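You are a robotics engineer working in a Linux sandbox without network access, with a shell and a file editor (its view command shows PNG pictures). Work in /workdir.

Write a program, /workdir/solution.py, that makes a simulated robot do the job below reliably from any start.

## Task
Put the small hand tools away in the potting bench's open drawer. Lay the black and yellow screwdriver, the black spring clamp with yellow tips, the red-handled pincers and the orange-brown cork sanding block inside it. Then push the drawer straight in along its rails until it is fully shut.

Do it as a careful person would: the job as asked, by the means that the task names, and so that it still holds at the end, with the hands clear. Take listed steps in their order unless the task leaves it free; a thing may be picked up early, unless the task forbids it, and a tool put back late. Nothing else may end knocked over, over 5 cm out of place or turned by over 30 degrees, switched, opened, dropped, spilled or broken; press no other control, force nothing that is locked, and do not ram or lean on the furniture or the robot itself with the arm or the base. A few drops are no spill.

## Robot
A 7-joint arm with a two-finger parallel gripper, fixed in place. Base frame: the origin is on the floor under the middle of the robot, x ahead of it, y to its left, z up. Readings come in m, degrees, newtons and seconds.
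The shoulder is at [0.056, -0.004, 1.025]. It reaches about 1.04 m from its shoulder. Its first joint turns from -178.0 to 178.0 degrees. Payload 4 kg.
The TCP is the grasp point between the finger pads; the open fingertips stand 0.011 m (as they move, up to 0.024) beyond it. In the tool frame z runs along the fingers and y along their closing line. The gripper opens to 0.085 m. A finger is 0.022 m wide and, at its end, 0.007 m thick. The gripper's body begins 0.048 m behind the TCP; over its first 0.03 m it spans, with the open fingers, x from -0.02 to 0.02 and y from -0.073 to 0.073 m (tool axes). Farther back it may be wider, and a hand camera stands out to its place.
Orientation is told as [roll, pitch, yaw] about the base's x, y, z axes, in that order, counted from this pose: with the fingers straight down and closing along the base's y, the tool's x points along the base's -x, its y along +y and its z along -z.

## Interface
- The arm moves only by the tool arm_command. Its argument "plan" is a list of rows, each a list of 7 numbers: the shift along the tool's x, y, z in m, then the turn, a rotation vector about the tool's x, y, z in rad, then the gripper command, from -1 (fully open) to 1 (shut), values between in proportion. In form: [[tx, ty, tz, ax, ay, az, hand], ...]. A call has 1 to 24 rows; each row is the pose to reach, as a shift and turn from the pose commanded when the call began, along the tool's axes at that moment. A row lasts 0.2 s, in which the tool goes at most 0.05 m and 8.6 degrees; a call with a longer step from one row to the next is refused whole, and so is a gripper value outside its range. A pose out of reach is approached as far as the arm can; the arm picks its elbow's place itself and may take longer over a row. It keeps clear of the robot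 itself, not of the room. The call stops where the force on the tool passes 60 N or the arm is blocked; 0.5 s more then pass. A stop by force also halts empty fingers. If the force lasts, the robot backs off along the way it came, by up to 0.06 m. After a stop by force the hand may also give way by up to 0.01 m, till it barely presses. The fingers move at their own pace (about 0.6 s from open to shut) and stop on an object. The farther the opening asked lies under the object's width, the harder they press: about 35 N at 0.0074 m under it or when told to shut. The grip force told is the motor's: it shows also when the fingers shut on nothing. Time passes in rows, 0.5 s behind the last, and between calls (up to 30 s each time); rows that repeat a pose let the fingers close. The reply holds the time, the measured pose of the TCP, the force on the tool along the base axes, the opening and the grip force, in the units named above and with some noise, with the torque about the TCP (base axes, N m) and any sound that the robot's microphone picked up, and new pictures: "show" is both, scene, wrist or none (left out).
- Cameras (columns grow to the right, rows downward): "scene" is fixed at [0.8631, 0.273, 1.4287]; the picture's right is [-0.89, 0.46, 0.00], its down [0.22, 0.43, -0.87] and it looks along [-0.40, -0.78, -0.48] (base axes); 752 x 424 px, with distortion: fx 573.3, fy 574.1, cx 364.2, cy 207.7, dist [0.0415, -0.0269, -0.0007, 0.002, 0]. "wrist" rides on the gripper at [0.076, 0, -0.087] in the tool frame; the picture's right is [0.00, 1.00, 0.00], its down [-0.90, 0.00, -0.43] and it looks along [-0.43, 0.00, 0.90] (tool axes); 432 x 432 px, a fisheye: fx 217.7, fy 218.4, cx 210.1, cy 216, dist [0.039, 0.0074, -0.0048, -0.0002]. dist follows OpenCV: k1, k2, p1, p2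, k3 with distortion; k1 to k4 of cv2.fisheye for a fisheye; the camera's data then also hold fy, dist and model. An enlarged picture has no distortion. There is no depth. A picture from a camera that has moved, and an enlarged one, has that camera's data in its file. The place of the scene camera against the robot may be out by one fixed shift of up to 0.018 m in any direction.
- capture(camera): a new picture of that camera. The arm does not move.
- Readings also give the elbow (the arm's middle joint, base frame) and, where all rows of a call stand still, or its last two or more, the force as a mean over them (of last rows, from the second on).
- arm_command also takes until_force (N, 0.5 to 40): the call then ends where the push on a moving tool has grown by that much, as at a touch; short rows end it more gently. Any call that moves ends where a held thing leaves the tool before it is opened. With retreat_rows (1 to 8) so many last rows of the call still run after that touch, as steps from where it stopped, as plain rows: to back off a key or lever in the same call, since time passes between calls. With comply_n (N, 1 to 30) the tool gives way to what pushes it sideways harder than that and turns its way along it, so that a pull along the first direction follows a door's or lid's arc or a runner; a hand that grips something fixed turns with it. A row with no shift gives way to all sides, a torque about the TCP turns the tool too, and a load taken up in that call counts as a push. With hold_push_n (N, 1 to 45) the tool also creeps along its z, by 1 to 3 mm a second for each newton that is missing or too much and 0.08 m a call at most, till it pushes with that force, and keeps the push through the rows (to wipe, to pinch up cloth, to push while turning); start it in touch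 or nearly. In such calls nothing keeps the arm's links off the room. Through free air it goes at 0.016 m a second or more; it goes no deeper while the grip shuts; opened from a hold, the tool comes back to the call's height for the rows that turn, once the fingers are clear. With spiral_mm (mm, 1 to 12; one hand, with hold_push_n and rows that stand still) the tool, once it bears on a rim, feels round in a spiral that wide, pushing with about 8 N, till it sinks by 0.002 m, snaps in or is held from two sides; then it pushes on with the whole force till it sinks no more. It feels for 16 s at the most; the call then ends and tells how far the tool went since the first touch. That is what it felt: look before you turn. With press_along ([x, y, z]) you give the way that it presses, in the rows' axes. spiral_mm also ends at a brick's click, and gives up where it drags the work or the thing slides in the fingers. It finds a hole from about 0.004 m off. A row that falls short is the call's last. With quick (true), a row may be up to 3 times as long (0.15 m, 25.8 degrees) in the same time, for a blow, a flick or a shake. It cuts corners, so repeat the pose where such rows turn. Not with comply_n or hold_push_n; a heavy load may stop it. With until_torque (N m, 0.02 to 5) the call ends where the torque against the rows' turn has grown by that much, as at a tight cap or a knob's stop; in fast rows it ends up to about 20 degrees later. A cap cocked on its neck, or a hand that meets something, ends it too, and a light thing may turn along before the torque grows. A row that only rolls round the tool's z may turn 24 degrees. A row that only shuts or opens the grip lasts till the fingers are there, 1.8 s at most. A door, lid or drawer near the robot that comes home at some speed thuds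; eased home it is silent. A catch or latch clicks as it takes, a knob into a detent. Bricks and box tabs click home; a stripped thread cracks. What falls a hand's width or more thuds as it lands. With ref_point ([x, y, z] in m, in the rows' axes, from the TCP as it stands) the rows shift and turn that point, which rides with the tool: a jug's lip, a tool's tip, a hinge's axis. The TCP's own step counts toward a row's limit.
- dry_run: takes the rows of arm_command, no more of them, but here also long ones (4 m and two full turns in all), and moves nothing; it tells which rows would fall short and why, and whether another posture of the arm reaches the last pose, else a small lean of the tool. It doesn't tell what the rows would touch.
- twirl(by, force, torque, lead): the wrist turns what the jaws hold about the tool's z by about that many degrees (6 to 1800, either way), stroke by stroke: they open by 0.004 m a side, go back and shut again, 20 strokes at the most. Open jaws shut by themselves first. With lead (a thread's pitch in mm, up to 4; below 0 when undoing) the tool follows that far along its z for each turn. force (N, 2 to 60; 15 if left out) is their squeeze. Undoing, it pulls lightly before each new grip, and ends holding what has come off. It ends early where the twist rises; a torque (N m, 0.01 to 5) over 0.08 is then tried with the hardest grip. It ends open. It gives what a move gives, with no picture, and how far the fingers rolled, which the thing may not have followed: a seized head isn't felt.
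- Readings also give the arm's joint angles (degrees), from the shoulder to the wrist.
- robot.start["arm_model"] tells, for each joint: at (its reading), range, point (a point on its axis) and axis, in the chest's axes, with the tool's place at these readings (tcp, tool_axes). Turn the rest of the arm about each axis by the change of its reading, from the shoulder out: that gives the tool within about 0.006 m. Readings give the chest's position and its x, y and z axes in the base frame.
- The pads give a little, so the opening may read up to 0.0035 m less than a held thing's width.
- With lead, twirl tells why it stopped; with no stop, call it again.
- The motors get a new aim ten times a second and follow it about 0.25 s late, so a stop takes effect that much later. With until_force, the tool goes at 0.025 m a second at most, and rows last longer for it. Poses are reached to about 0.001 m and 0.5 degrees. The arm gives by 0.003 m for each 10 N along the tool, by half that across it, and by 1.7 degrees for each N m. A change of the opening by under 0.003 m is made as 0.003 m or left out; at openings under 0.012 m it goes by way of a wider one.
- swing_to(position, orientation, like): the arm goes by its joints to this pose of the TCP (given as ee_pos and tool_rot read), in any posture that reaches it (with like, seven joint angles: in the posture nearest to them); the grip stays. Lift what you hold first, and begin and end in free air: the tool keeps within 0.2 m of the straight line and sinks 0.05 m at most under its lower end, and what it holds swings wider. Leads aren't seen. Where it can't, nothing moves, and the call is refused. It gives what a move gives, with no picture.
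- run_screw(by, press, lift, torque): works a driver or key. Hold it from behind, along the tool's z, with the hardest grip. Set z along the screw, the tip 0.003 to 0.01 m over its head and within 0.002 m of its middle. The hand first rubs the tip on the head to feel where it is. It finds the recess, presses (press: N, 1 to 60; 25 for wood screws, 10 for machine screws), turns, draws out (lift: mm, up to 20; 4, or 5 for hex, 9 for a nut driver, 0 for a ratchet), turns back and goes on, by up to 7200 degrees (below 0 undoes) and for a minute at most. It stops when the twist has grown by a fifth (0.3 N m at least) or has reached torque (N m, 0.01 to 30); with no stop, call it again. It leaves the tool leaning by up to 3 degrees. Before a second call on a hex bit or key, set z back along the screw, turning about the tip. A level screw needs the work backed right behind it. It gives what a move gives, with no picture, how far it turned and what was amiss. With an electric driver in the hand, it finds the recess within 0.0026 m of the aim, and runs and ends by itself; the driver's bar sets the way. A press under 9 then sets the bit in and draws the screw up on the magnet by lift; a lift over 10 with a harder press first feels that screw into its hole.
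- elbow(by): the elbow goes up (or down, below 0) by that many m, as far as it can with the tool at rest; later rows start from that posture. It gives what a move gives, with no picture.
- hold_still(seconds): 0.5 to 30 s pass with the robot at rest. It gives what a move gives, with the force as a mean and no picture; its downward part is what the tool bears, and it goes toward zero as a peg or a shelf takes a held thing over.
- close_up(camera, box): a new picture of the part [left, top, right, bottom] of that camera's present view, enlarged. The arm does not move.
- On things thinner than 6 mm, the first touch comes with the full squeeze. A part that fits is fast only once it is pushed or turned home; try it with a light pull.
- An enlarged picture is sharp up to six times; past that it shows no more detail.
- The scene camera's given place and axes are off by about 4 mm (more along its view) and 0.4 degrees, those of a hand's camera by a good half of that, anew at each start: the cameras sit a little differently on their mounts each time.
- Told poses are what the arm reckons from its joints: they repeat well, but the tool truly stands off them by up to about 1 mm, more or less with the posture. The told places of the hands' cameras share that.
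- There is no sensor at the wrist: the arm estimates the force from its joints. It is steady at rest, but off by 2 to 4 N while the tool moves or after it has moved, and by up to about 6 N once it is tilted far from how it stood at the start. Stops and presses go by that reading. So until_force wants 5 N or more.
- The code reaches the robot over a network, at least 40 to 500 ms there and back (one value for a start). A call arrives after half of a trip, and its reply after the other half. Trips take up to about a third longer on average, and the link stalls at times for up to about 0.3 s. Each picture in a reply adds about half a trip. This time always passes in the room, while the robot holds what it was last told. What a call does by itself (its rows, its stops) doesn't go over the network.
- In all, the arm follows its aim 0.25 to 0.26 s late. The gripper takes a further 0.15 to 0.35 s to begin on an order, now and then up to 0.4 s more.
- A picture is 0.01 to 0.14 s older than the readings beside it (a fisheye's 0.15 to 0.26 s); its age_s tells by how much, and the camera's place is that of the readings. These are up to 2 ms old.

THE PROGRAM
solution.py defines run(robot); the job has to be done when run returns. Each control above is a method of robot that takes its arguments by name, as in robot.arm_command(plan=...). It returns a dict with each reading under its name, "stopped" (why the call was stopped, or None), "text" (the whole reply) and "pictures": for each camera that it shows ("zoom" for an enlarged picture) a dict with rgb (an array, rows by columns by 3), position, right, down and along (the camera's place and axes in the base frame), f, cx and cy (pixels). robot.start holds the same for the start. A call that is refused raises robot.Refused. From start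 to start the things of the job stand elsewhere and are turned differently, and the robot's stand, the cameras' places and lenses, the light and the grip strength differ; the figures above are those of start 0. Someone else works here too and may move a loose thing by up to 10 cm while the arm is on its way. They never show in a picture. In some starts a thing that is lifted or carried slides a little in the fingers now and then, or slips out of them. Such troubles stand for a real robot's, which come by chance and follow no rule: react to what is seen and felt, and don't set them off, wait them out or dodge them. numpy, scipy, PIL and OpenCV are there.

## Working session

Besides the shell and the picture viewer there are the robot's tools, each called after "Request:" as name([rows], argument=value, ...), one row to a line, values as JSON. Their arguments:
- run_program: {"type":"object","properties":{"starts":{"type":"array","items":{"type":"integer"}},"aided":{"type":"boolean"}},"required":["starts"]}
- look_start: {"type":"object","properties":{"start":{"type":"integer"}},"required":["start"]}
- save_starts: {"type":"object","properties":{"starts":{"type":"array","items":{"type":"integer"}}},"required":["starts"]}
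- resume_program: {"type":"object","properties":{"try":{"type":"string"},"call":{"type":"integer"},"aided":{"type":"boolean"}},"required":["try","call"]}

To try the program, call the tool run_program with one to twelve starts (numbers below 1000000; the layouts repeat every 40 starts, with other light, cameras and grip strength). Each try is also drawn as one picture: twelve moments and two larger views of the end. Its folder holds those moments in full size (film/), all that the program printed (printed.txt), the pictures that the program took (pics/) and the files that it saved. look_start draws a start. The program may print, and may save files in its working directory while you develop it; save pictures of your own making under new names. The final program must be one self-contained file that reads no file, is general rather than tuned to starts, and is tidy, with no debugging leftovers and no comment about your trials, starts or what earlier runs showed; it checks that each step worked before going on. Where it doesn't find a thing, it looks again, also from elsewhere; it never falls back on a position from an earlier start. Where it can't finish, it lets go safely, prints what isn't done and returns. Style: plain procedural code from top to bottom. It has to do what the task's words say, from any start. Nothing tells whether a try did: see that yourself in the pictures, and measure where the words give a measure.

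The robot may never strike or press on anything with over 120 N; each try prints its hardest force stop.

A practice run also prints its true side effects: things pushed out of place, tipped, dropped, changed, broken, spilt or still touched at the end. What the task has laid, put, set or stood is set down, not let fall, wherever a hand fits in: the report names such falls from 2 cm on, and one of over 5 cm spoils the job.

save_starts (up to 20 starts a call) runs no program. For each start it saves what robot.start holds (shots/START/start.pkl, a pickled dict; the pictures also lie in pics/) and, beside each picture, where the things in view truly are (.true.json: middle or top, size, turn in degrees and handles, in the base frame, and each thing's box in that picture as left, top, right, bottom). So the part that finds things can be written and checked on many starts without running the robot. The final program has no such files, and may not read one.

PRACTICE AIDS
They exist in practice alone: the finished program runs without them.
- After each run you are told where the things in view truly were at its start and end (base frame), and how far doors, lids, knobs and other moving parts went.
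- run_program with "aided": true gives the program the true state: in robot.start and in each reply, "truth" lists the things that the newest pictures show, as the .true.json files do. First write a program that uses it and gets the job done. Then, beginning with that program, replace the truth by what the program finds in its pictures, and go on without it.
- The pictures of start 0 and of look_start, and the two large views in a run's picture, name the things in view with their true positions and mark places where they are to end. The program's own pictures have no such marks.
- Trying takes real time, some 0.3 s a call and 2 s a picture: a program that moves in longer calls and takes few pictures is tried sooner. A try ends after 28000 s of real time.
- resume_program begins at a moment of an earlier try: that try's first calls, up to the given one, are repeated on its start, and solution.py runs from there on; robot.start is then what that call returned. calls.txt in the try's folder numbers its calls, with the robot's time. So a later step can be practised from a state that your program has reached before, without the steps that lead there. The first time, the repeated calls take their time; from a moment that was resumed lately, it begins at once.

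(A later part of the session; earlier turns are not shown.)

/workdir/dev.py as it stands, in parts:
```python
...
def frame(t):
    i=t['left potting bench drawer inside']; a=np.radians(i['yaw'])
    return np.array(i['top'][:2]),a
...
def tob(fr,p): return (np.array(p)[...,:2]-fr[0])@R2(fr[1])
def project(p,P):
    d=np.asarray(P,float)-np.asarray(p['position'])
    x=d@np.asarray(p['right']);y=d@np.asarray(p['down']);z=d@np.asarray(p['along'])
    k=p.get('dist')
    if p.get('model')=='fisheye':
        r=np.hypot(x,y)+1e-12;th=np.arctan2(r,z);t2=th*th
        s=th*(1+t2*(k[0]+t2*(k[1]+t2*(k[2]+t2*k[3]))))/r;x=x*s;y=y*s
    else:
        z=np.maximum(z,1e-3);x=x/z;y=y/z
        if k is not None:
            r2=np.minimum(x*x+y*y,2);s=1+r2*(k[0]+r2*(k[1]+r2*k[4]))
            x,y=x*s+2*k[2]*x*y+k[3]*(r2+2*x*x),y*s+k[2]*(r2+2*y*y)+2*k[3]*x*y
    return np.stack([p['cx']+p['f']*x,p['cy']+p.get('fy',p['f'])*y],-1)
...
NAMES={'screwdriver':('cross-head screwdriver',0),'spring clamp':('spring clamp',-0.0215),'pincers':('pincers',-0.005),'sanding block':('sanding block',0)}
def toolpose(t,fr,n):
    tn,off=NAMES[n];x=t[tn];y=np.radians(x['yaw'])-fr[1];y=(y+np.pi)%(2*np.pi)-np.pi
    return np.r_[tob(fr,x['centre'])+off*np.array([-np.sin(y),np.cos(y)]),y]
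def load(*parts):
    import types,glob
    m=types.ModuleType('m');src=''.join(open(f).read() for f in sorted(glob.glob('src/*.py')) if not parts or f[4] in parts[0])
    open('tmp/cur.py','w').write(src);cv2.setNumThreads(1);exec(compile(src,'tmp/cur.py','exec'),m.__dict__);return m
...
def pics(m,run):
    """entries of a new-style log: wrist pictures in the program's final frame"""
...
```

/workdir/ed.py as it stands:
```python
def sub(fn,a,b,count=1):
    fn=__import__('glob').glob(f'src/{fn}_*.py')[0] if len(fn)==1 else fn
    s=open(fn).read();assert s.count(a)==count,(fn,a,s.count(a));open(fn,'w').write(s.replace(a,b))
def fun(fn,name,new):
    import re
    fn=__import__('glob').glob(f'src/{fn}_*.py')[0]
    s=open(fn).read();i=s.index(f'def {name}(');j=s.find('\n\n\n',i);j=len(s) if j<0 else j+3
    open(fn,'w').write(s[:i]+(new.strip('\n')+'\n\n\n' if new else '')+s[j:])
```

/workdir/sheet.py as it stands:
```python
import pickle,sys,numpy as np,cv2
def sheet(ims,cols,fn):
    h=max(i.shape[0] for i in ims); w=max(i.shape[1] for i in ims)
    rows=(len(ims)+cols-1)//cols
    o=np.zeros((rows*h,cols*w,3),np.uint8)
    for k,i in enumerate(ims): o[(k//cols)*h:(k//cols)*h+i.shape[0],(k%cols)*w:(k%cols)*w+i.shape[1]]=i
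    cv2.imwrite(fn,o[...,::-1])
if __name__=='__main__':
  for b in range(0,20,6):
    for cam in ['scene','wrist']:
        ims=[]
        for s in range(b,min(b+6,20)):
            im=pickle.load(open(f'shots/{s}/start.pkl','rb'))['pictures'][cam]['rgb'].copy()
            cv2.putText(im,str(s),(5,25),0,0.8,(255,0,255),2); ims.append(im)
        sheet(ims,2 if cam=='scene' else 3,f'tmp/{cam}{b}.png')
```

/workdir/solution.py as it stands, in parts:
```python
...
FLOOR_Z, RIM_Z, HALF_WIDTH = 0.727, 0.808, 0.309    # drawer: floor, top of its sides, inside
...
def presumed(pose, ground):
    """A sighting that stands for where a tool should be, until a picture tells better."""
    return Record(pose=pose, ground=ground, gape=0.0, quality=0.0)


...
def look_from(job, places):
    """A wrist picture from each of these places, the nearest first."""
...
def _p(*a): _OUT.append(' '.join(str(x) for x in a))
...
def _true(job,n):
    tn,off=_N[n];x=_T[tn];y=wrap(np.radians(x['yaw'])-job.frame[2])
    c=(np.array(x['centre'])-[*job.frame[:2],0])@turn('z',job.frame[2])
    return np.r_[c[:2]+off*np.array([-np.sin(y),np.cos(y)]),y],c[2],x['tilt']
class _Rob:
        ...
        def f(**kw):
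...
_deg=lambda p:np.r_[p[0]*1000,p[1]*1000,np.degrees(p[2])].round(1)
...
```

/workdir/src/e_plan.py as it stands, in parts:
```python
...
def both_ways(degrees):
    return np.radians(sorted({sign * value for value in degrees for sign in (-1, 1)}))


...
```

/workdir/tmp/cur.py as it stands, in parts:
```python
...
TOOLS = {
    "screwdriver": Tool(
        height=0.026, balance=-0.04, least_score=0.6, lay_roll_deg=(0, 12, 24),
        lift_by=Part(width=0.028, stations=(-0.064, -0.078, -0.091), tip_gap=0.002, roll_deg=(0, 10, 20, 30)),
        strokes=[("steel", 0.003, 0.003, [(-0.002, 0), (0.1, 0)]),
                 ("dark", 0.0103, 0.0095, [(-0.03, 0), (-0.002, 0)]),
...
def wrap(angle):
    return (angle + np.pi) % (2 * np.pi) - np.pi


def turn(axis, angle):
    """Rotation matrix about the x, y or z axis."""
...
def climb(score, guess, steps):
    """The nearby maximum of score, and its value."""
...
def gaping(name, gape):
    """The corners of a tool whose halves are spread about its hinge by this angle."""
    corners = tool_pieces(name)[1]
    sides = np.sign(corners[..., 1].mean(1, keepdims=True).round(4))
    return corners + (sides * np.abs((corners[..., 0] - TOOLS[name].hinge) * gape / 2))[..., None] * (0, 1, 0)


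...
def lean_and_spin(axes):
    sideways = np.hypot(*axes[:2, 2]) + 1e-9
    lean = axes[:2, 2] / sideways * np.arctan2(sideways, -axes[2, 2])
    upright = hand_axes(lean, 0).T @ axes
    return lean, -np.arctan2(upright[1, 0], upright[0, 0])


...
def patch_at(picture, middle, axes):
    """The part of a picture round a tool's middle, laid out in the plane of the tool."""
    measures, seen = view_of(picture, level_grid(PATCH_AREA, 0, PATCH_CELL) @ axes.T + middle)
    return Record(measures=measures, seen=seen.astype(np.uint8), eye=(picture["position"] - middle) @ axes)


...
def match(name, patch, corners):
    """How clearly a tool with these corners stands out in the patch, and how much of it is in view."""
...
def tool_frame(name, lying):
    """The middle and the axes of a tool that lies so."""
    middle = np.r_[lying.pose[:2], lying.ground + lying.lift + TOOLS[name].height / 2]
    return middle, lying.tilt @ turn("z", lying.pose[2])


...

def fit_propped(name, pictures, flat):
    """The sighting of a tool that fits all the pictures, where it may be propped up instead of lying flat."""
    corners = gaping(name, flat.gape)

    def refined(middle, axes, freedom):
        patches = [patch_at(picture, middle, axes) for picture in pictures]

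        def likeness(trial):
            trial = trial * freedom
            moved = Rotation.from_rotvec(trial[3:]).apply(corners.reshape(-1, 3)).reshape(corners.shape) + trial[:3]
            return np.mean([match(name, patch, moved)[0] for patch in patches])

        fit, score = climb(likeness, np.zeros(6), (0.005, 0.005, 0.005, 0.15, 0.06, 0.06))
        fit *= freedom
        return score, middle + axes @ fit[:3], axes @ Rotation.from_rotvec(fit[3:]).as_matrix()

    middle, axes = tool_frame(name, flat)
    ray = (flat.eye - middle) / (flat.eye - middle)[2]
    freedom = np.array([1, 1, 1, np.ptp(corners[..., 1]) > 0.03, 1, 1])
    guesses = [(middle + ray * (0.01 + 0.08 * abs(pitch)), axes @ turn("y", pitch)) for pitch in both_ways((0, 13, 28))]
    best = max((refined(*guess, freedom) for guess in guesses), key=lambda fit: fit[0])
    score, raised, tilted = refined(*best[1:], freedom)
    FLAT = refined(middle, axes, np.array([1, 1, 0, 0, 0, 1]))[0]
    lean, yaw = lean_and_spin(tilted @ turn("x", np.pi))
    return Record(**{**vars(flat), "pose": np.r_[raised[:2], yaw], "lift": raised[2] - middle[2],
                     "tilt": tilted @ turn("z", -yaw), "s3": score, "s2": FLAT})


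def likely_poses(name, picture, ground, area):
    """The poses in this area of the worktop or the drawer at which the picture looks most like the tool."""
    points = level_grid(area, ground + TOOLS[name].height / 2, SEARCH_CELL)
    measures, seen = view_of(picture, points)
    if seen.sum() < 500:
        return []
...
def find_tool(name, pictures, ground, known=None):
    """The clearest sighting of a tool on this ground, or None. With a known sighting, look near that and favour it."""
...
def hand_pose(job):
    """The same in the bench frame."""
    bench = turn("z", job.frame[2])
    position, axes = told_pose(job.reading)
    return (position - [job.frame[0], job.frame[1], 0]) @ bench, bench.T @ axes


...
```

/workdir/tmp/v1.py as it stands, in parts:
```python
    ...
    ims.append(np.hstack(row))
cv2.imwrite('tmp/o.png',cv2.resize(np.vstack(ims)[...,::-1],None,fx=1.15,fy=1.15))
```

```bash
cd /workdir && cat > drop.py <<'E'
# practice only: let go of each tool once on its way into the drawer, to exercise the recovery
_follow=follow;_dropped=set();_rng=None
def follow(job,poses,**o):
    global _rng
    fr=_sys._getframe(1);who=[]
    while fr: who.append(fr);fr=fr.f_back
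    ld=[f for f in who if f.f_code.co_name=='lay_down']
    if ld and job.opening==0 and ld[0].f_locals['name'] not in _dropped:
        _rng=_rng or np.random.default_rng(int(abs(job.frame[0])*1e7))
        ks=[k for k,(p,a) in enumerate(poses) if p[1]<0.05 and p[2]>0.8]
        if ks and (who[0].f_code.co_name!='travel' or _rng.random()<0.75):
            _dropped.add(ld[0].f_locals['name']);k=_rng.choice(ks)
            _follow(job,poses[:k+1],**o);_p('   # DROP',ld[0].f_locals['name'],poses[k][0])
            job.opening=job.reading['gripper_width']+0.006;_follow(job,[poses[k]]*3)
            job.opening=0;_follow(job,[poses[k]]);return False
    return _follow(job,poses,**o)
E
cat > collect.py <<'E'
_stow=stow
def stow(job,name,berth,later):
    _stow(job,name,berth,later)
    if name in _dropped and name not in job.laid:
        p,z,t=_true(job,name)
        if z<0.87:
            x=p[0];_p('   # FELL',name,_deg(p),z,t)
            def near(): return look_from(job,[(x-0.13,-0.2,0.93),(max(x,-0.1),-0.09,0.95),(x+0.13,-0.2,0.93)])
            near();job.laid.add(name);job.sightings.setdefault(name,presumed(p,FLOOR_Z))
def shut_drawer(job): return False
E
cat mk.sh; cat > mkx.sh <<'E'
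sh mk.sh; cat "$@" >> solution.py
E
sh mkx.sh drop.py collect.py; python3 -c "import solution"
```

```text
cat src/*.py logov.py | sed 's/#LOOK/_held(job, name)/' > solution.py && python3 -c "import ast;ast.parse(open('solution.py').read())"
```

Request:
run_program(starts=[82,85,88,93,96,102,104,105], aided=true)

```text
start 82: the program ran to its end; ended at 311 s after 125 calls; force stops 0; side effects: pincers was dropped, not set down; spring clamp was dropped, not set down; picture: runs/024_start82/film.png
truly, at the start (base frame, m): cross-head screwdriver middle [0.593, 0.552, 0.893], turned 4.0 degrees; left potting bench drawer inside top [0.412, 0.453, 0.727], turned -45.0 degrees; spring clamp middle [0.628, 0.418, 0.892], turned 51.0 degrees; pincers middle [0.692, 0.284, 0.887], turned -146.0 degrees; sanding block middle [0.489, 0.786, 0.895], turned -146.0 degrees; left potting bench drawer middle [0.344, 0.385, 0.759], slid to 0.3 (shut 0.0, open 0.385); vice screw bar middle [0.168, 0.621, 0.926], turned to 0.0 degrees (shut 0.0, open 200.0); folding rule middle [0.237, 0.448, 0.744], turned -45.0 degrees; vice jaw middle [0.221, 0.674, 0.95], slid to 0.0 (shut 0.0, open 0.08); pencil middle [0.301, 0.483, 0.731], turned -45.0 degrees; masking tape middle [0.456, 0.257, 0.739], turned -45.0 degrees
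truly, at the end (base frame, m): cross-head screwdriver middle [0.319, 0.354, 0.74], turned 161.0 degrees; left potting bench drawer inside top [0.412, 0.453, 0.727], turned -45.0 degrees; spring clamp middle [0.249, 0.515, 0.759], turned 45.0 degrees; pincers middle [0.543, 0.305, 0.734], turned 140.0 degrees; sanding block middle [0.376, 0.419, 0.745], turned 30.0 degrees; left potting bench drawer middle [0.344, 0.385, 0.759], slid to 0.2999 (shut 0.0, open 0.385); masking tape middle [0.456, 0.257, 0.739], turned -45.0 degrees; pincers handle middle [0.56, 0.318, 0.734], turned to 4.8 degrees (shut 0.0, open 35.0); folding rule middle [0.234, 0.445, 0.746], turned -44.0 degrees; pencil middle [0.307, 0.503, 0.731], turned -42.0 degrees; vice screw bar middle [0.168, 0.621, 0.926], turned to 0.0 degrees (shut 0.0, open 200.0)
truly, parts that move: left potting bench drawer slides from 0 (shut) to 385 (open) mm: 300 at the start, 299.9 to 300 on the way, 299.9 at the end; vice screw bar turns from 0 (shut) to 200 (open) degrees: 0 at the start, 0 to 0 on the way, 0 at the end; vice jaw slides from 0 (shut) to 80 (open) mm: 0 at the start, 0 to 0 on the way, 0 at the end; pincers handle turns from 0 (shut) to 35 (open) degrees: 0 at the start, 0 to 4.8 on the way, 4.8 at the end; right potting bench drawer slides from 0 (shut) to 385 (open) mm: 0 at the start, 0 to 0 on the way, 0 at the end
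The screwdriver slipped out of the fingers.
The spring clamp slipped out of the fingers.
The pincers slipped out of the fingers.
The sanding block slipped out of the fingers.
Not done: the tools are in the drawer, but it is not fully shut.

start 85: the program ran to its end; ended at 344 s after 136 calls; force stops 0; side effects: pincers tipped; pencil was pushed out of place; pincers was dropped, not set down; spring clamp was dropped, not set down; screwdriver was dropped, not set down; picture: runs/024_start85/film.png
truly, at the start (base frame, m): cross-head screwdriver middle [0.672, -0.46, 0.893], turned -45.0 degrees; left potting bench drawer inside top [0.559, -0.377, 0.727], turned -135.0 degrees; spring clamp middle [0.643, -0.586, 0.892], turned -94.0 degrees; pincers middle [0.429, -0.596, 0.887], turned -107.0 degrees; sanding block middle [0.718, -0.398, 0.895], turned 133.0 degrees; left potting bench drawer middle [0.491, -0.308, 0.759], slid to 0.3 (shut 0.0, open 0.385)
truly, at the end (base frame, m): cross-head screwdriver middle [0.492, -0.242, 0.74], turned 44.0 degrees; left potting bench drawer inside top [0.559, -0.377, 0.727], turned -135.0 degrees; spring clamp middle [0.527, -0.173, 0.74], turned -167.0 degrees; pincers middle [0.554, -0.4, 0.734], turned -133.0 degrees; sanding block middle [0.389, -0.345, 0.754], turned -27.0 degrees; left potting bench drawer middle [0.491, -0.308, 0.759], slid to 0.3001 (shut 0.0, open 0.385); masking tape middle [0.359, -0.424, 0.739], turned -132.0 degrees; pincers handle middle [0.569, -0.406, 0.734], turned to -0.0 degrees (shut 0.0, open 35.0); folding rule middle [0.561, -0.206, 0.744], turned -132.0 degrees
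truly, parts that move: left potting bench drawer slides from 0 (shut) to 385 (open) mm: 300 at the start, 300 to 300.1 on the way, 300.1 at the end; pincers handle turns from 0 (shut) to 35 (open) degrees: 0 at the start, 0 to 0 on the way, -0 at the end; vice screw bar turns from 0 (shut) to 200 (open) degrees: 0 at the start, 0 to 0 on the way, 0 at the end; vice jaw slides from 0 (shut) to 80 (open) mm: 0 at the start, 0 to 0 on the way, 0 at the end
The screwdriver slipped out of the fingers.
The spring clamp slipped out of the fingers.
The pincers slipped out of the fingers.
The sanding block slipped out of the fingers.
Not done: the tools are in the drawer, but it is not fully shut.

start 88: the program ran to its end; ended at 416 s after 145 calls; force stops 0; side effects: pincers tipped; pencil was pushed out of place; pincers was dropped, not set down; screwdriver was dropped, not set down; picture: runs/024_start88/film.png
truly, at the start (base frame, m): cross-head screwdriver middle [0.592, -0.452, 0.893], turned -52.0 degrees; left potting bench drawer inside top [0.453, -0.412, 0.727], turned -135.0 degrees; spring clamp middle [0.533, -0.589, 0.892], turned 141.0 degrees; pincers middle [0.301, -0.637, 0.887], turned 39.0 degrees; sanding block middle [0.629, -0.389, 0.895], turned -45.0 degrees; left potting bench drawer middle [0.385, -0.343, 0.759], slid to 0.3 (shut 0.0, open 0.385); masking tape middle [0.257, -0.456, 0.739], turned -135.0 degrees; pincers handle middle [0.306, -0.653, 0.887], turned to 0.0 degrees (shut 0.0, open 35.0)
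truly, at the end (base frame, m): cross-head screwdriver middle [0.587, -0.224, 0.74], turned 83.0 degrees; left potting bench drawer inside top [0.453, -0.412, 0.727], turned -135.0 degrees; spring clamp middle [0.355, -0.353, 0.758], turned 99.0 degrees; pincers middle [0.509, -0.285, 0.734], turned 62.0 degrees; sanding block middle [0.271, -0.586, 0.742], turned -55.0 degrees; left potting bench drawer middle [0.385, -0.343, 0.759], slid to 0.3001 (shut 0.0, open 0.385); vice screw bar middle [0.621, -0.168, 0.926], turned to 0.0 degrees (shut 0.0, open 200.0); vice jaw middle [0.674, -0.221, 0.95], slid to 0.0 (shut 0.0, open 0.08); folding rule middle [0.436, -0.226, 0.744], turned -128.0 degrees; pincers handle middle [0.493, -0.284, 0.734], turned to -0.0 degrees (shut 0.0, open 35.0); pencil middle [0.558, -0.403, 0.731], turned 180.0 degrees; masking tape middle [0.257, -0.456, 0.739], turned -135.0 degrees
truly, parts that move: left potting bench drawer slides from 0 (shut) to 385 (open) mm: 300 at the start, 300 to 300.1 on the way, 300.1 at the end; pincers handle turns from 0 (shut) to 35 (open) degrees: 0 at the start, 0 to 0 on the way, -0 at the end; vice screw bar turns from 0 (shut) to 200 (open) degrees: 0 at the start, 0 to 0 on the way, 0 at the end; vice jaw slides from 0 (shut) to 80 (open) mm: 0 at the start, 0 to 0 on the way, 0 at the end; right potting bench drawer slides from 0 (shut) to 385 (open) mm: 0 at the start, 0 to 0 on the way, 0 at the end
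The screwdriver slipped out of the fingers.
The spring clamp slipped out of the fingers.
The pincers slipped out of the fingers.
The sanding block slipped out of the fingers.
Not done: the tools are in the drawer, but it is not fully shut.

start 93: the program ran to its end; ended at 340 s after 133 calls; force stops 0; side effects: pincers tipped; pincers was dropped, not set down; sanding block was dropped, not set down; picture: runs/024_start93/film.png
truly, at the start (base frame, m): cross-head screwdriver middle [0.495, 0.565, 0.893], turned 45.0 degrees; left potting bench drawer inside top [0.412, 0.453, 0.727], turned -45.0 degrees; spring clamp middle [0.57, 0.459, 0.892], turned -144.0 degrees; pincers middle [0.701, 0.385, 0.887], turned 34.0 degrees; sanding block middle [0.459, 0.662, 0.895], turned 88.0 degrees; left potting bench drawer middle [0.344, 0.385, 0.759], slid to 0.3 (shut 0.0, open 0.385); vice screw bar middle [0.168, 0.621, 0.926], turned to 0.0 degrees (shut 0.0, open 200.0); vice jaw middle [0.221, 0.674, 0.95], slid to 0.0 (shut 0.0, open 0.08); folding rule middle [0.237, 0.448, 0.744], turned -45.0 degrees
truly, at the end (base frame, m): cross-head screwdriver middle [0.395, 0.371, 0.74], turned -154.0 degrees; left potting bench drawer inside top [0.412, 0.453, 0.727], turned -45.0 degrees; spring clamp middle [0.324, 0.415, 0.758], turned -24.0 degrees; pincers middle [0.252, 0.576, 0.738], turned 175.0 degrees; sanding block middle [0.523, 0.185, 0.742], turned 49.0 degrees; left potting bench drawer middle [0.344, 0.385, 0.759], slid to 0.3 (shut 0.0, open 0.385); masking tape middle [0.455, 0.257, 0.739], turned -45.0 degrees; folding rule middle [0.228, 0.442, 0.744], turned -43.0 degrees; pencil middle [0.277, 0.501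, 0.731], turned -54.0 degrees; pincers handle middle [0.257, 0.561, 0.741], turned to -0.0 degrees (shut 0.0, open 35.0)
truly, parts that move: left potting bench drawer slides from 0 (shut) to 385 (open) mm: 300 at the start, 300 to 300 on the way, 300 at the end; vice screw bar turns from 0 (shut) to 200 (open) degrees: 0 at the start, 0 to 0 on the way, 0 at the end; vice jaw slides from 0 (shut) to 80 (open) mm: 0 at the start, 0 to 0 on the way, 0 at the end; pincers handle turns from 0 (shut) to 35 (open) degrees: 0 at the start, 0 to 0.4 on the way, -0 at the end
The screwdriver slipped out of the fingers.
The spring clamp slipped out of the fingers.
The pincers slipped out of the fingers.
The pincers slipped out of the fingers.
The sanding block slipped out of the fingers.
Not done: the tools are in the drawer, but it is not fully shut.

start 96: the program ran to its end; ended at 477 s after 169 calls; force stops 0; side effects: spring clamp was dropped, not set down; picture: runs/024_start96/film.png
truly, at the start (base frame, m): cross-head screwdriver middle [0.817, 0.116, 0.893], turned 176.0 degrees; left potting bench drawer inside top [0.662, 0.079, 0.727], turned -90.0 degrees; spring clamp middle [0.778, 0.0, 0.892], turned -107.0 degrees; pincers middle [0.757, -0.28, 0.887], turned 25.0 degrees; sanding block middle [0.731, 0.218, 0.895], turned -94.0 degrees; left potting bench drawer middle [0.565, 0.079, 0.759], slid to 0.3 (shut 0.0, open 0.385); vice screw bar middle [0.608, 0.37, 0.926], turned to 0.0 degrees (shut 0.0, open 200.0); vice jaw middle [0.683, 0.37, 0.95], slid to 0.0 (shut 0.0, open 0.08); folding rule middle [0.534, 0.199, 0.744], turned -90.0 degrees
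truly, at the end (base frame, m): cross-head screwdriver middle [0.513, 0.081, 0.74], turned 116.0 degrees; left potting bench drawer inside top [0.662, 0.079, 0.727], turned -90.0 degrees; spring clamp middle [0.611, 0.033, 0.755], turned 3.0 degrees; pincers middle [0.616, 0.199, 0.739], turned 111.0 degrees; sanding block middle [0.655, -0.018, 0.742], turned -149.0 degrees; left potting bench drawer middle [0.565, 0.079, 0.759], slid to 0.3 (shut 0.0, open 0.385); vice screw bar middle [0.608, 0.37, 0.926], turned to 0.0 degrees (shut 0.0, open 200.0); vice jaw middle [0.683, 0.37, 0.95], slid to 0.0 (shut 0.0, open 0.08); folding rule middle [0.528, 0.205, 0.744], turned -93.0 degrees; pencil middle [0.603, 0.179, 0.731], turned -91.0 degrees; pincers handle middle [0.632, 0.199, 0.737], turned to 0.1 degrees (shut 0.0, open 35.0); masking tape middle [0.554, -0.091, 0.739], turned -90.0 degrees
truly, parts that move: left potting bench drawer slides from 0 (shut) to 385 (open) mm: 300 at the start, 300 to 300 on the way, 300 at the end; vice screw bar turns from 0 (shut) to 200 (open) degrees: 0 at the start, 0 to 0 on the way, 0 at the end; vice jaw slides from 0 (shut) to 80 (open) mm: 0 at the start, 0 to 0 on the way, 0 at the end; pincers handle turns from 0 (shut) to 35 (open) degrees: 0 at the start, 0 to 0.1 on the way, 0.1 at the end; right potting bench drawer slides from 0 (shut) to 385 (open) mm: 0 at the start, 0 to 0 on the way, 0 at the end
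The screwdriver slipped out of the fingers.
The screwdriver slipped out of the fingers.
The screwdriver slipped out of the fingers.
The spring clamp slipped out of the fingers.
The pincers slipped out of the fingers.
The sanding block slipped out of the fingers.
Not done: the tools are in the drawer, but it is not fully shut.

start 102: the program ran to its end; ended at 330 s after 135 calls; force stops 0; side effects: pincers tipped; pincers was dropped, not set down; picture: runs/024_start102/film.png
truly, at the start (base frame, m): cross-head screwdriver middle [0.615, 0.506, 0.893], turned -108.0 degrees; left potting bench drawer inside top [0.483, 0.382, 0.727], turned -45.0 degrees; spring clamp middle [0.711, 0.425, 0.892], turned -130.0 degrees; pincers middle [0.78, 0.21, 0.887], turned -149.0 degrees; sanding block middle [0.504, 0.628, 0.895], turned 111.0 degrees; left potting bench drawer middle [0.414, 0.314, 0.759], slid to 0.3 (shut 0.0, open 0.385); masking tape middle [0.527, 0.186, 0.739], turned -45.0 degrees; pincers handle middle [0.777, 0.226, 0.887], turned to -0.0 degrees (shut 0.0, open 35.0)
truly, at the end (base frame, m): cross-head screwdriver middle [0.509, 0.119, 0.74], turned -39.0 degrees; left potting bench drawer inside top [0.483, 0.382, 0.727], turned -45.0 degrees; spring clamp middle [0.42, 0.359, 0.76], turned 26.0 degrees; pincers middle [0.484, 0.258, 0.741], turned -175.0 degrees; sanding block middle [0.481, 0.312, 0.75], turned 21.0 degrees; left potting bench drawer middle [0.414, 0.314, 0.759], slid to 0.3001 (shut 0.0, open 0.385); folding rule middle [0.307, 0.378, 0.744], turned -44.0 degrees; vice screw bar middle [0.239, 0.55, 0.926], turned to 0.0 degrees (shut 0.0, open 200.0); pencil middle [0.367, 0.418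, 0.731], turned -50.0 degrees; pincers handle middle [0.487, 0.226, 0.756], turned to 15.1 degrees (shut 0.0, open 35.0); vice jaw middle [0.292, 0.603, 0.95], slid to 0.0 (shut 0.0, open 0.08); masking tape middle [0.539, 0.181, 0.739], turned -44.0 degrees
truly, parts that move: left potting bench drawer slides from 0 (shut) to 385 (open) mm: 300 at the start, 300 to 300.1 on the way, 300.1 at the end; pincers handle turns from 0 (shut) to 35 (open) degrees: -0 at the start, -0 to 15.1 on the way, 15.1 at the end; vice screw bar turns from 0 (shut) to 200 (open) degrees: 0 at the start, 0 to 0 on the way, 0 at the end; vice jaw slides from 0 (shut) to 80 (open) mm: 0 at the start, 0 to 0 on the way, 0 at the end; right potting bench drawer slides from 0 (shut) to 385 (open) mm: 0 at the start, 0 to 0 on the way, 0 at the end
The screwdriver slipped out of the fingers.
The spring clamp slipped out of the fingers.
The pincers slipped out of the fingers.
The sanding block slipped out of the fingers.
Not done: the tools are in the drawer, but it is not fully shut.

start 104: the program ran to its end; ended at 450 s after 170 calls; force stops 0; side effects: pincers tipped; spring clamp was dropped, not set down; picture: runs/024_start104/film.png
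truly, at the start (base frame, m): cross-head screwdriver middle [0.851, -0.089, 0.893], turned -80.0 degrees; left potting bench drawer inside top [0.612, -0.171, 0.727], turned -90.0 degrees; spring clamp middle [0.772, -0.366, 0.892], turned 87.0 degrees; pincers middle [0.7, -0.547, 0.887], turned 16.0 degrees; sanding block middle [0.736, -0.067, 0.895], turned 152.0 degrees; left potting bench drawer middle [0.515, -0.171, 0.759], slid to 0.3 (shut 0.0, open 0.385); vice screw bar middle [0.558, 0.12, 0.926], turned to 0.0 degrees (shut 0.0, open 200.0); vice jaw middle [0.633, 0.12, 0.95], slid to 0.0 (shut 0.0, open 0.08); folding rule middle [0.484, -0.051, 0.744], turned -90.0 degrees; pencil middle [0.554, -0.071, 0.731], turned -90.0 degrees
truly, at the end (base frame, m): cross-head screwdriver middle [0.615, -0.346, 0.74], turned -79.0 degrees; left potting bench drawer inside top [0.612, -0.171, 0.727], turned -90.0 degrees; spring clamp middle [0.541, -0.115, 0.755], turned 163.0 degrees; pincers middle [0.595, -0.244, 0.827], turned 3.0 degrees; sanding block middle [0.487, -0.231, 0.742], turned 0.0 degrees; left potting bench drawer middle [0.515, -0.171, 0.759], slid to 0.3002 (shut 0.0, open 0.385); vice screw bar middle [0.558, 0.12, 0.926], turned to 0.0 degrees (shut 0.0, open 200.0); vice jaw middle [0.633, 0.12, 0.95], slid to 0.0 (shut 0.0, open 0.08); folding rule middle [0.462, -0.05, 0.744], turned -92.0 degrees; pincers handle middle [0.59, -0.26, 0.823], turned to 0.4 degrees (shut 0.0, open 35.0); pencil middle [0.581, -0.062, 0.731], turned -100.0 degrees; masking tape middle [0.504, -0.341, 0.739], turned -90.0 degrees
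truly, parts that move: left potting bench drawer slides from 0 (shut) to 385 (open) mm: 300 at the start, 300 to 300.2 on the way, 300.2 at the end; vice screw bar turns from 0 (shut) to 200 (open) degrees: 0 at the start, 0 to 0 on the way, 0 at the end; vice jaw slides from 0 (shut) to 80 (open) mm: 0 at the start, 0 to 0 on the way, 0 at the end; pincers handle turns from 0 (shut) to 35 (open) degrees: 0 at the start, 0 to 0.4 on the way, 0.4 at the end
The screwdriver slipped out of the fingers.
The spring clamp slipped out of the fingers.
The spring clamp slipped out of the fingers.
The pincers slipped out of the fingers.
The sanding block slipped out of the fingers.
Not done: the tools are in the drawer, but it is not fully shut.

start 105: the program ran to its end; ended at 309 s after 121 calls; force stops 0; side effects: pincers was dropped, not set down; sanding block was dropped, not set down; picture: runs/024_start105/film.png
truly, at the start (base frame, m): cross-head screwdriver middle [0.795, 0.082, 0.893], turned 157.0 degrees; left potting bench drawer inside top [0.612, 0.029, 0.727], turned -90.0 degrees; spring clamp middle [0.696, -0.04, 0.892], turned 153.0 degrees; pincers middle [0.72, -0.217, 0.887], turned -126.0 degrees; sanding block middle [0.734, 0.194, 0.895], turned 0.0 degrees; left potting bench drawer middle [0.515, 0.029, 0.759], slid to 0.3 (shut 0.0, open 0.385); pincers handle middle [0.711, -0.203, 0.887], turned to 0.0 degrees (shut 0.0, open 35.0); masking tape middle [0.504, -0.141, 0.739], turned -90.0 degrees
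truly, at the end (base frame, m): cross-head screwdriver middle [0.429, 0.086, 0.74], turned 88.0 degrees; left potting bench drawer inside top [0.612, 0.029, 0.727], turned -90.0 degrees; spring clamp middle [0.519, 0.055, 0.76], turned -180.0 degrees; pincers middle [0.527, -0.016, 0.734], turned 23.0 degrees; sanding block middle [0.54, 0.206, 0.761], turned -37.0 degrees; left potting bench drawer middle [0.515, 0.029, 0.759], slid to 0.3 (shut 0.0, open 0.385); vice screw bar middle [0.558, 0.32, 0.926], turned to 0.0 degrees (shut 0.0, open 200.0); vice jaw middle [0.633, 0.32, 0.95], slid to 0.0 (shut 0.0, open 0.08); folding rule middle [0.481, 0.148, 0.744], turned -91.0 degrees; pencil middle [0.554, 0.129, 0.731], turned -90.0 degrees
truly, parts that move: left potting bench drawer slides from 0 (shut) to 385 (open) mm: 300 at the start, 300 to 300 on the way, 300 at the end; pincers handle turns from 0 (shut) to 35 (open) degrees: 0 at the start, 0 to 0 on the way, 0 at the end; vice screw bar turns from 0 (shut) to 200 (open) degrees: 0 at the start, 0 to 0 on the way, 0 at the end; vice jaw slides from 0 (shut) to 80 (open) mm: 0 at the start, 0 to 0 on the way, 0 at the end; right potting bench drawer slides from 0 (shut) to 385 (open) mm: 0 at the start, 0 to 0 on the way, 0 at the end
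The screwdriver slipped out of the fingers.
The spring clamp slipped out of the fingers.
The pincers slipped out of the fingers.
The sanding block slipped out of the fingers.
Not done: the tools are in the drawer, but it is not fully shut.
```

```bash
cd /workdir && cat > tmp/c1.py <<'E'
from dev import *
import glob
m=load()
S=[];ims=[]
for run in sorted(glob.glob('runs/024*')):
    run=run[5:];D=list(pics(m,run));i=0
    while i<len(D):
        if any(w.startswith('near') for w in D[i].who):
            n=[w for w in D[i].who if w.startswith('stow:')][0][5:]
            far=[d for d in D[:i] if 'look_from' in d.who and abs(m.hand_pose(d.job)[0][2]-1.06)<0.01][-2:]
            d=D[i+2];t=d.e['truth'][NAMES[n][0]];tp=toolpose(d.e['truth'],d.fr,n)
            if t['tilt']>90: tp[:2]=2*tob(d.fr,t['centre'])-tp[:2]
            strip=lambda p:{k:v for k,v in p.items() if k!='shot'}
            S.append(dict(run=run,name=n,n=d.n,t=t,tp=tp,truth=d.e['truth'],F=d.job.frame,P=[strip(x.get()) for x in far+D[i:i+3]]))
            print(len(S)-1,run[9:],d.n,n,(tp*[1000,1000,57.3]).round(),t['centre'][2],t['tilt'],t['foot_top_z'])
            p=max(S[-1]['P'][2:],key=lambda p:p['position'][1]);u,v,_=m.project(p,np.r_[tp[:2],0.74])
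            im=np.pad(p['rgb'],((90,90),(90,90),(0,0)))[int(v):int(v)+180,int(u):int(u)+180].copy();cv2.putText(im,str(len(S)-1),(2,14),0,0.5,(255,0,255),2);ims.append(im)
            i+=3
        else: i+=1
pickle.dump(S,open('tmp/falls.pkl','wb'))
while len(ims)%7: ims.append(ims[0]*0)
cv2.imwrite('tmp/o.png',np.vstack([np.hstack(ims[i:i+7]) for i in range(0,len(ims),7)])[...,::-1])
E
python3 - < tmp/c1.py
```

```text
0 102 38 screwdriver [ 207. -164.    7.] 0.74 60 [0.72, 0.76]
1 102 65 spring clamp [-45. -53.  72.] 0.759 158 [0.73, 0.789]
2 102 105 pincers [  94.  -88. -130.] 0.741 156 [0.724, 0.758]
3 102 134 sanding block [ 50. -49.  66.] 0.75 16 [0.727, 0.773]
4 104 40 screwdriver [172.   4.  11.] 0.74 179 [0.726, 0.753]
5 104 91 spring clamp [ -38.  -76. -107.] 0.755 164 [0.724, 0.787]
6 104 127 pincers [ 73. -28.  95.] 0.822 57 [0.726, 0.917]
7 105 35 screwdriver [ -43. -182. -174.] 0.74 1 [0.726, 0.753]
8 105 64 spring clamp [-57. -87. -93.] 0.761 20 [0.723, 0.799]
9 105 94 pincers [ 51. -82. 113.] 0.734 0 [0.726, 0.742]
10 105 120 sanding block [-175.  -70.   53.] 0.761 18 [0.727, 0.795]
11 82 38 screwdriver [   5. -136. -154.] 0.74 60 [0.72, 0.76]
12 82 70 spring clamp [-137.  -72.   90.] 0.759 16 [0.727, 0.791]
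13 82 97 pincers [ 198.   -7. -175.] 0.734 0 [0.726, 0.742]
14 82 124 sanding block [ -1. -50.  75.] 0.745 174 [0.727, 0.763]
15 85 35 screwdriver [ -48. -142. -179.] 0.74 60 [0.72, 0.76]
16 85 79 spring clamp [-108. -145.  -32.] 0.74 137 [0.709, 0.771]
17 85 108 pincers [22. 21.  2.] 0.734 180 [0.726, 0.742]
18 85 135 sanding block [ 100. -140.  108.] 0.754 26 [0.727, 0.781]
19 88 41 screwdriver [-220.  -64. -123.] 0.74 179 [0.726, 0.753]
20 88 70 spring clamp [  11.  -96. -128.] 0.759 19 [0.723, 0.795]
21 88 101 pincers [-127.  -56. -163.] 0.734 180 [0.726, 0.742]
22 93 38 screwdriver [  35.  -67. -114.] 0.74 179 [0.726, 0.753]
23 93 65 spring clamp [-41. -69.  20.] 0.758 157 [0.73, 0.787]
24 93 105 pincers [-195.  -30. -140.] 0.738 167 [0.725, 0.75]
25 93 132 sanding block [ 270. -111.   94.] 0.742 0 [0.727, 0.757]
26 96 56 screwdriver [   1. -148. -150.] 0.74 120 [0.72, 0.76]
27 96 83 spring clamp [ 30. -50.  94.] 0.755 159 [0.732, 0.777]
```

View /workdir/tmp/o.png

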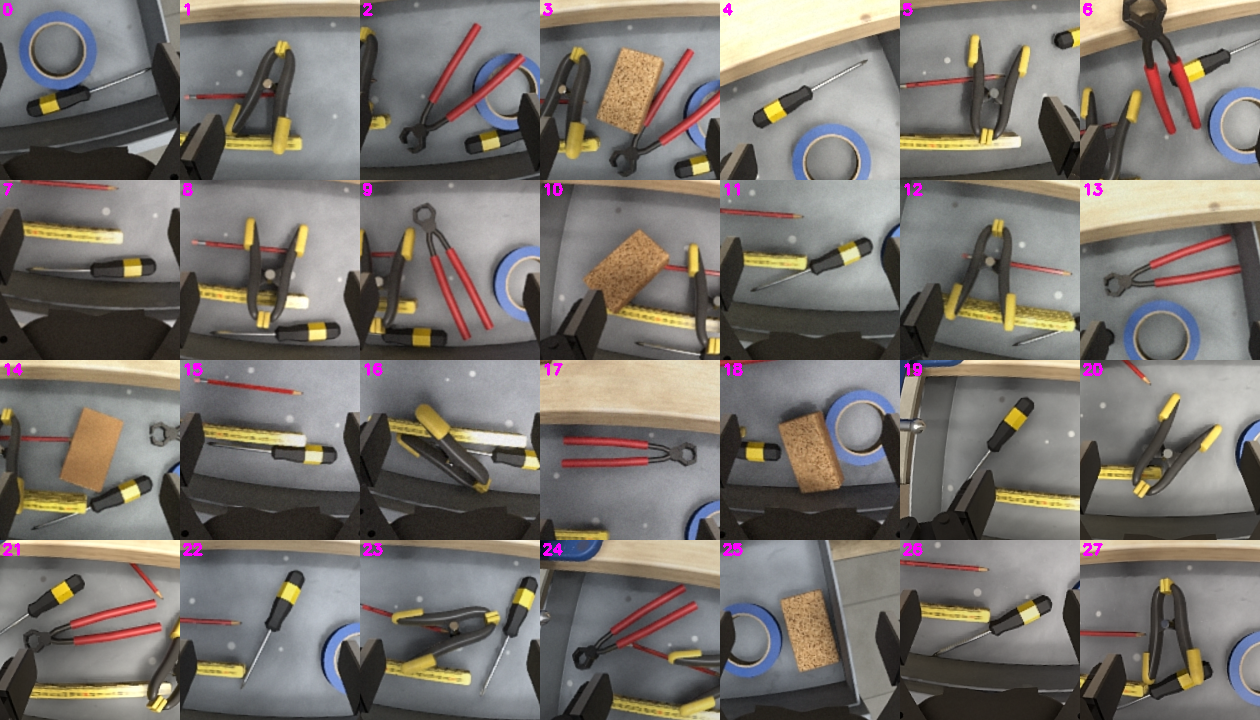

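```bash
cd /workdir && cat > tmp/p2.py <<'E'
from dev import *
import time,sys
from multiprocessing import Pool
m=load()
S=pickle.load(open('tmp/falls.pkl','rb'))
def one(i):
    s=S[i];n=s['name'];P=s['P'];t=s['t'];tp=s['tp'];k=m.TOOLS[n].symmetry
    f0=m.find_tool(n,P[:2],m.FLOOR_Z)
    f=m.find_tool(n,P[2:],m.FLOOR_Z,f0) or f0
    e=lambda f:f and '%.2f %2.0fmm %3.0f'%(f.score,1000*np.linalg.norm(f.pose[:2]-tp[:2]),np.degrees(m.wrap((f.pose[2]-tp[2])*k)/k))
    out='%2d %s far %s near %s'%(i,n[:4],e(f0),e(f))
    if f:
        t0=time.time();g=m.fit_propped(n,P[2:],f);mid,ax=m.tool_frame(n,g)
        out+=' | %.0fs flat %.2f 3d %.2f err %s yaw %.0f p,r %s true %d lift %.0f gape %.2f'%(time.time()-t0,g.s2,g.s3,((mid-[*tp[:2],t['centre'][2]])*1000).round(),np.degrees(m.wrap((np.arctan2(ax[1,0],ax[0,0])-tp[2])*k)/k),np.degrees(np.arcsin(ax[2,:2])).round(),min(t['tilt'],180-t['tilt'])%60,g.lift*1000,g.gape)
    return out
with Pool(2) as p: print('\n'.join(p.map(one,range(len(S)),1)))
E
python3 - < tmp/p2.py
```

```text
 0 scre far 0.76  4mm   2 near 0.78  5mm   2 | 4s flat 0.74 3d 0.74 err [-4.  1. -4.] yaw -0 p,r [-5. -0.] true 0 lift -4 gape 0.00
 1 spri far 0.53  1mm   1 near 0.49  1mm   2 | 6s flat 0.36 3d 0.48 err [-2. -2. -8.] yaw 0 p,r [ -9. -24.] true 22 lift 11 gape 0.00
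 2 pinc far 0.78  7mm  -8 near 0.77  9mm  -8 | 6s flat 0.63 3d 0.77 err [ 1. -7.  4.] yaw -8 p,r [-4. 22.] true 24 lift 11 gape 0.24
 3 sand far 0.84  4mm  -0 near 0.91  1mm  -0 | 3s flat 0.84 3d 0.86 err [-1.  0. -6.] yaw -1 p,r [ -2. -14.] true 16 lift 2 gape 0.00
 4 scre far 0.80  0mm  -2 near 0.82  1mm   0 | 7s flat 0.82 3d 0.82 err [-0.  1. -0.] yaw -0 p,r [-0.  0.] true 1 lift -0 gape 0.00
 5 spri far 0.52  2mm   1 near 0.45  3mm   2 | 4s flat 0.38 3d 0.48 err [ 1. -0.  1.] yaw -0 p,r [14. -1.] true 16 lift 17 gape 0.00
 6 pinc far 0.62 50mm  24 near 0.45 53mm  25 | 3s flat 0.17 3d 0.35 err [-4.  9. -4.] yaw 7 p,r [37. 28.] true 57 lift 84 gape 0.00
 7 scre far 0.73  1mm   3 near 0.70  6mm  -4 | 4s flat 0.67 3d 0.69 err [ 0.  5. -2.] yaw -3 p,r [ 1. -0.] true 1 lift -2 gape 0.00
 8 spri far 0.50  2mm   3 near 0.43  7mm  -0 | 4s flat 0.28 3d 0.47 err [-2.  0. -1.] yaw 0 p,r [20.  1.] true 20 lift 21 gape 0.00
 9 pinc far 0.80  3mm   0 near 0.80  4mm   1 | 4s flat 0.81 3d 0.82 err [-3.  3.  0.] yaw 1 p,r [-1.  1.] true 0 lift 0 gape 0.00
10 sand far 0.82  7mm  -2 near 0.85  4mm  -2 | 2s flat 0.72 3d 0.79 err [-3. -1. -7.] yaw 1 p,r [-13.  -6.] true 18 lift 12 gape 0.00
11 scre far 0.83  3mm  -1 near 0.83  3mm  -0 | 6s flat 0.73 3d 0.75 err [ 1.  3. -1.] yaw -0 p,r [2. 0.] true 0 lift -1 gape 0.00
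12 spri far 0.54  3mm   0 near 0.49  3mm  -2 | 4s flat 0.36 3d 0.57 err [-0. -0.  2.] yaw -0 p,r [-17.   2.] true 16 lift 22 gape 0.00
13 pinc far 0.80  4mm   2 near 0.81  4mm   2 | 6s flat 0.81 3d 0.81 err [-2.  3.  0.] yaw 2 p,r [-1.  1.] true 0 lift 0 gape 0.08
14 sand far 0.81  4mm  -0 near 0.85  2mm  -1 | 3s flat 0.82 3d 0.82 err [-1.  2. -3.] yaw 1 p,r [-2.  6.] true 6 lift -0 gape 0.00
15 scre far 0.76  1mm  -2 near 0.80  2mm   0 | 3s flat 0.73 3d 0.73 err [1. 2. 6.] yaw -2 p,r [ 6. -0.] true 0 lift 6 gape 0.00
16 spri far None near None
17 pinc far 0.79  2mm  -0 near 0.79  1mm   0 | 3s flat 0.79 3d 0.80 err [-0. -1. -2.] yaw 1 p,r [-1.  1.] true 0 lift -2 gape 0.00
18 sand far 0.79  3mm   1 near 0.86  3mm   0 | 3s flat 0.80 3d 0.80 err [-1. -1. -8.] yaw 1 p,r [-1.  5.] true 26 lift 4 gape 0.00
19 scre far 0.79  7mm  -3 near 0.84  3mm  -0 | 4s flat 0.80 3d 0.80 err [-1.  4. -4.] yaw -1 p,r [-4. -0.] true 1 lift -4 gape 0.00
20 spri far 0.51  0mm   3 near 0.45  5mm   4 | 4s flat 0.34 3d 0.46 err [-3.  1. -0.] yaw -1 p,r [16.  5.] true 19 lift 19 gape 0.00
21 pinc far 0.80  6mm   0 near 0.85  5mm   0 | 4s flat 0.79 3d 0.80 err [-3.  2.  3.] yaw -0 p,r [-1.  2.] true 0 lift 3 gape 0.00
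22 scre far 0.79  6mm  -2 near 0.81  5mm  -3 | 3s flat 0.76 3d 0.77 err [-1.  4. -8.] yaw -1 p,r [-5.  0.] true 1 lift -8 gape 0.00
23 spri far 0.47  4mm   1 near 0.43  6mm  -0 | 3s flat 0.38 3d 0.46 err [ -3.   1. -10.] yaw 0 p,r [ -9. -24.] true 23 lift 8 gape 0.00
24 pinc far 0.75  6mm  -0 near 0.81  3mm  -1 | 3s flat 0.74 3d 0.82 err [-4.  1.  1.] yaw -1 p,r [-1. 13.] true 13 lift 5 gape 0.00
25 sand far 0.85  3mm   2 near 0.85  2mm  -2 | 2s flat 0.80 3d 0.82 err [-0.  3. -4.] yaw -0 p,r [-1. -4.] true 0 lift -4 gape 0.00
26 scre far 0.83  2mm   0 near 0.82  0mm   0 | 4s flat 0.73 3d 0.75 err [-0.  1. -0.] yaw 0 p,r [2. 0.] true 0 lift -0 gape 0.00
27 spri far 0.52  2mm   2 near 0.52  3mm   2 | 3s flat 0.42 3d 0.54 err [-2.  1. -9.] yaw 1 p,r [ -4. -23.] true 21 lift 6 gape 0.00
```

```bash
cd /workdir && cat > tmp/e5.py <<'E'
from ed import *
fun('d','fit_propped','''def fit_propped(name, pictures, flat):
    """The sighting that fits all the pictures, for a tool that may be propped up instead of lying flat as seen."""
    corners = gaping(name, flat.gape)

    def refined(middle, axes, freedom):
        patches = [patch_at(picture, middle, axes) for picture in pictures]

        def likeness(trial):
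            shift, swing = np.split(trial * freedom, 2)
            moved = corners @ Rotation.from_rotvec(-swing).as_matrix() + shift
            scores, shown = np.transpose([match(name, patch, moved) for patch in patches])
            return scores @ shown / max(shown.sum(), 1.5)

        fit, score = climb(likeness, np.zeros(6), (0.005, 0.005, 0.005, 0.15, 0.06, 0.06))
        shift, swing = np.split(fit * freedom, 2)
        return Record(score=score, middle=middle + axes @ shift, axes=axes @ Rotation.from_rotvec(swing).as_matrix())

    middle, axes = tool_frame(name, flat)
    ray = (flat.eye - middle) / (flat.eye - middle)[2]
    can_roll = np.ptp(corners[..., 1]) > 0.03
    slants = itertools.product(both_ways((0, 20, 48)), both_ways((0, 35 * can_roll)))
    fits = [Record(middle=middle + ray * (0.09 * abs(pitch) + 0.025 * abs(roll)),
                   axes=axes @ turn("y", pitch) @ turn("x", roll)) for pitch, roll in slants]
    for count in (3, 1, 1):
        fits = [refined(fit.middle, fit.axes, (1, 1, 1, can_roll, 1, 1)) for fit in fits]
        fits = sorted(fits, key=lambda fit: -fit.score)[:count]
    level = refined(middle, axes, (1, 1, 0, 0, 0, 1))
    best = fits[0] if fits[0].score > level.score + 0.035 else level
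    yaw = lean_and_spin(best.axes @ turn("x", np.pi))[1]
    return Record(pose=np.r_[best.middle[:2], yaw], ground=flat.ground, lift=best.middle[2] - middle[2] + flat.lift,
                  tilt=best.axes @ turn("z", -yaw), gape=flat.gape, score=best.score, quality=best.score + 0.8,
                  s2=level.score, s3=fits[0].score)
''')
E
python3 - < tmp/e5.py
sed -i 's/^    f=m.find_tool(n,P\[2:\],m.FLOOR_Z,f0) or f0/    f=m.find_tool(n,P[2:],m.FLOOR_Z,f0) or f0\n    if not f:\n        m.TOOLS[n].least_score\/=2;f=m.find_tool(n,P,m.FLOOR_Z);m.TOOLS[n].least_score*=2/' tmp/p2.py; time python3 - < tmp/p2.py | cut -c1-8,33-
```

```text
 0 scre .78  5mm   2 | 5s flat 0.74 3d 0.75 err [-3.  2.  0.] yaw 2 p,r [0. 0.] true 0 lift 0 gape 0.00
 1 spri .49  1mm   2 | 10s flat 0.36 3d 0.48 err [-2. -2. -9.] yaw 0 p,r [ -8. -24.] true 22 lift 11 gape 0.00
 2 pinc .77  9mm  -8 | 9s flat 0.63 3d 0.77 err [ 1. -7.  4.] yaw -8 p,r [-5. 22.] true 24 lift 11 gape 0.24
 3 sand .91  1mm  -0 | 5s flat 0.84 3d 0.86 err [ 0.  0. -8.] yaw -0 p,r [0. 0.] true 16 lift 0 gape 0.00
 4 scre .82  1mm   0 | 5s flat 0.82 3d 0.82 err [-0.  0.  0.] yaw 0 p,r [0. 0.] true 1 lift 0 gape 0.00
 5 spri .45  3mm   2 | 9s flat 0.38 3d 0.48 err [ 1. -1.  1.] yaw -0 p,r [14. -0.] true 16 lift 17 gape 0.00
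 6 pinc .45 53mm  25 | 10s flat 0.18 3d 0.76 err [-0.  1.  5.] yaw -0 p,r [56. -6.] true 57 lift 93 gape 0.00
 7 scre .70  6mm  -4 | 4s flat 0.67 3d 0.68 err [-0.  5.  0.] yaw -4 p,r [0. 0.] true 1 lift 0 gape 0.00
 8 spri .43  7mm  -0 | 11s flat 0.28 3d 0.47 err [-2. -0. -1.] yaw 0 p,r [20.  1.] true 20 lift 21 gape 0.00
 9 pinc .80  4mm   1 | 9s flat 0.81 3d 0.82 err [-3.  2.  0.] yaw 1 p,r [0. 0.] true 0 lift 0 gape 0.00
10 sand .85  4mm  -2 | 4s flat 0.71 3d 0.79 err [-2. -0. -6.] yaw 1 p,r [-13. -10.] true 18 lift 13 gape 0.00
11 scre .83  3mm  -0 | 4s flat 0.73 3d 0.75 err [0. 3. 0.] yaw -0 p,r [0. 0.] true 0 lift 0 gape 0.00
12 spri .49  3mm  -2 | 10s flat 0.36 3d 0.57 err [-0. -0.  2.] yaw -0 p,r [-17.   2.] true 16 lift 22 gape 0.00
13 pinc .81  4mm   2 | 9s flat 0.81 3d 0.81 err [-1.  3.  0.] yaw 2 p,r [0. 0.] true 0 lift 0 gape 0.08
14 sand .85  2mm  -1 | 4s flat 0.82 3d 0.82 err [-0.  2. -3.] yaw -1 p,r [0. 0.] true 6 lift 0 gape 0.00
15 scre .80  2mm   0 | 5s flat 0.74 3d 0.73 err [ 1. -1.  0.] yaw 1 p,r [0. 0.] true 0 lift 0 gape 0.00
16 spri  -4 | 9s flat 0.25 3d 0.50 err [-3. -5. 15.] yaw -1 p,r [-5. 47.] true 43 lift 15 gape 0.00
17 pinc .79  1mm   0 | 18s flat 0.79 3d 0.80 err [-0. -2.  0.] yaw 0 p,r [0. 0.] true 0 lift 0 gape 0.00
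18 sand .86  3mm   0 | 6s flat 0.80 3d 0.82 err [  0.  -0. -12.] yaw 1 p,r [0. 0.] true 26 lift 0 gape 0.00
19 scre .84  3mm  -0 | 5s flat 0.80 3d 0.80 err [-1.  3.  0.] yaw -1 p,r [0. 0.] true 1 lift 0 gape 0.00
20 spri .45  5mm   4 | 11s flat 0.34 3d 0.46 err [-2.  1.  1.] yaw -0 p,r [16.  5.] true 19 lift 20 gape 0.00
21 pinc .85  5mm   0 | 10s flat 0.79 3d 0.80 err [-3.  2.  0.] yaw 0 p,r [0. 0.] true 0 lift 0 gape 0.00
22 scre .81  5mm  -3 | 4s flat 0.76 3d 0.77 err [-3.  3.  0.] yaw -2 p,r [0. 0.] true 1 lift 0 gape 0.00
23 spri .43  6mm  -0 | 11s flat 0.38 3d 0.47 err [-3. -0. -8.] yaw -0 p,r [ -5. -24.] true 23 lift 11 gape 0.00
24 pinc .81  3mm  -1 | 10s flat 0.74 3d 0.83 err [-4.  1.  1.] yaw -1 p,r [-1. 14.] true 13 lift 5 gape 0.00
25 sand .85  2mm  -2 | 5s flat 0.81 3d 0.84 err [-1.  2.  0.] yaw -2 p,r [0. 0.] true 0 lift 0 gape 0.00
26 scre .82  0mm   0 | 5s flat 0.73 3d 0.75 err [-0.  1.  0.] yaw 1 p,r [0. 0.] true 0 lift 0 gape 0.00
27 spri .52  3mm   2 | 9s flat 0.42 3d 0.54 err [-2.  1. -9.] yaw 1 p,r [ -4. -22.] true 21 lift 6 gape 0.00
real	3m4.050s
user	5m52.508s
sys	0m2.139s
```

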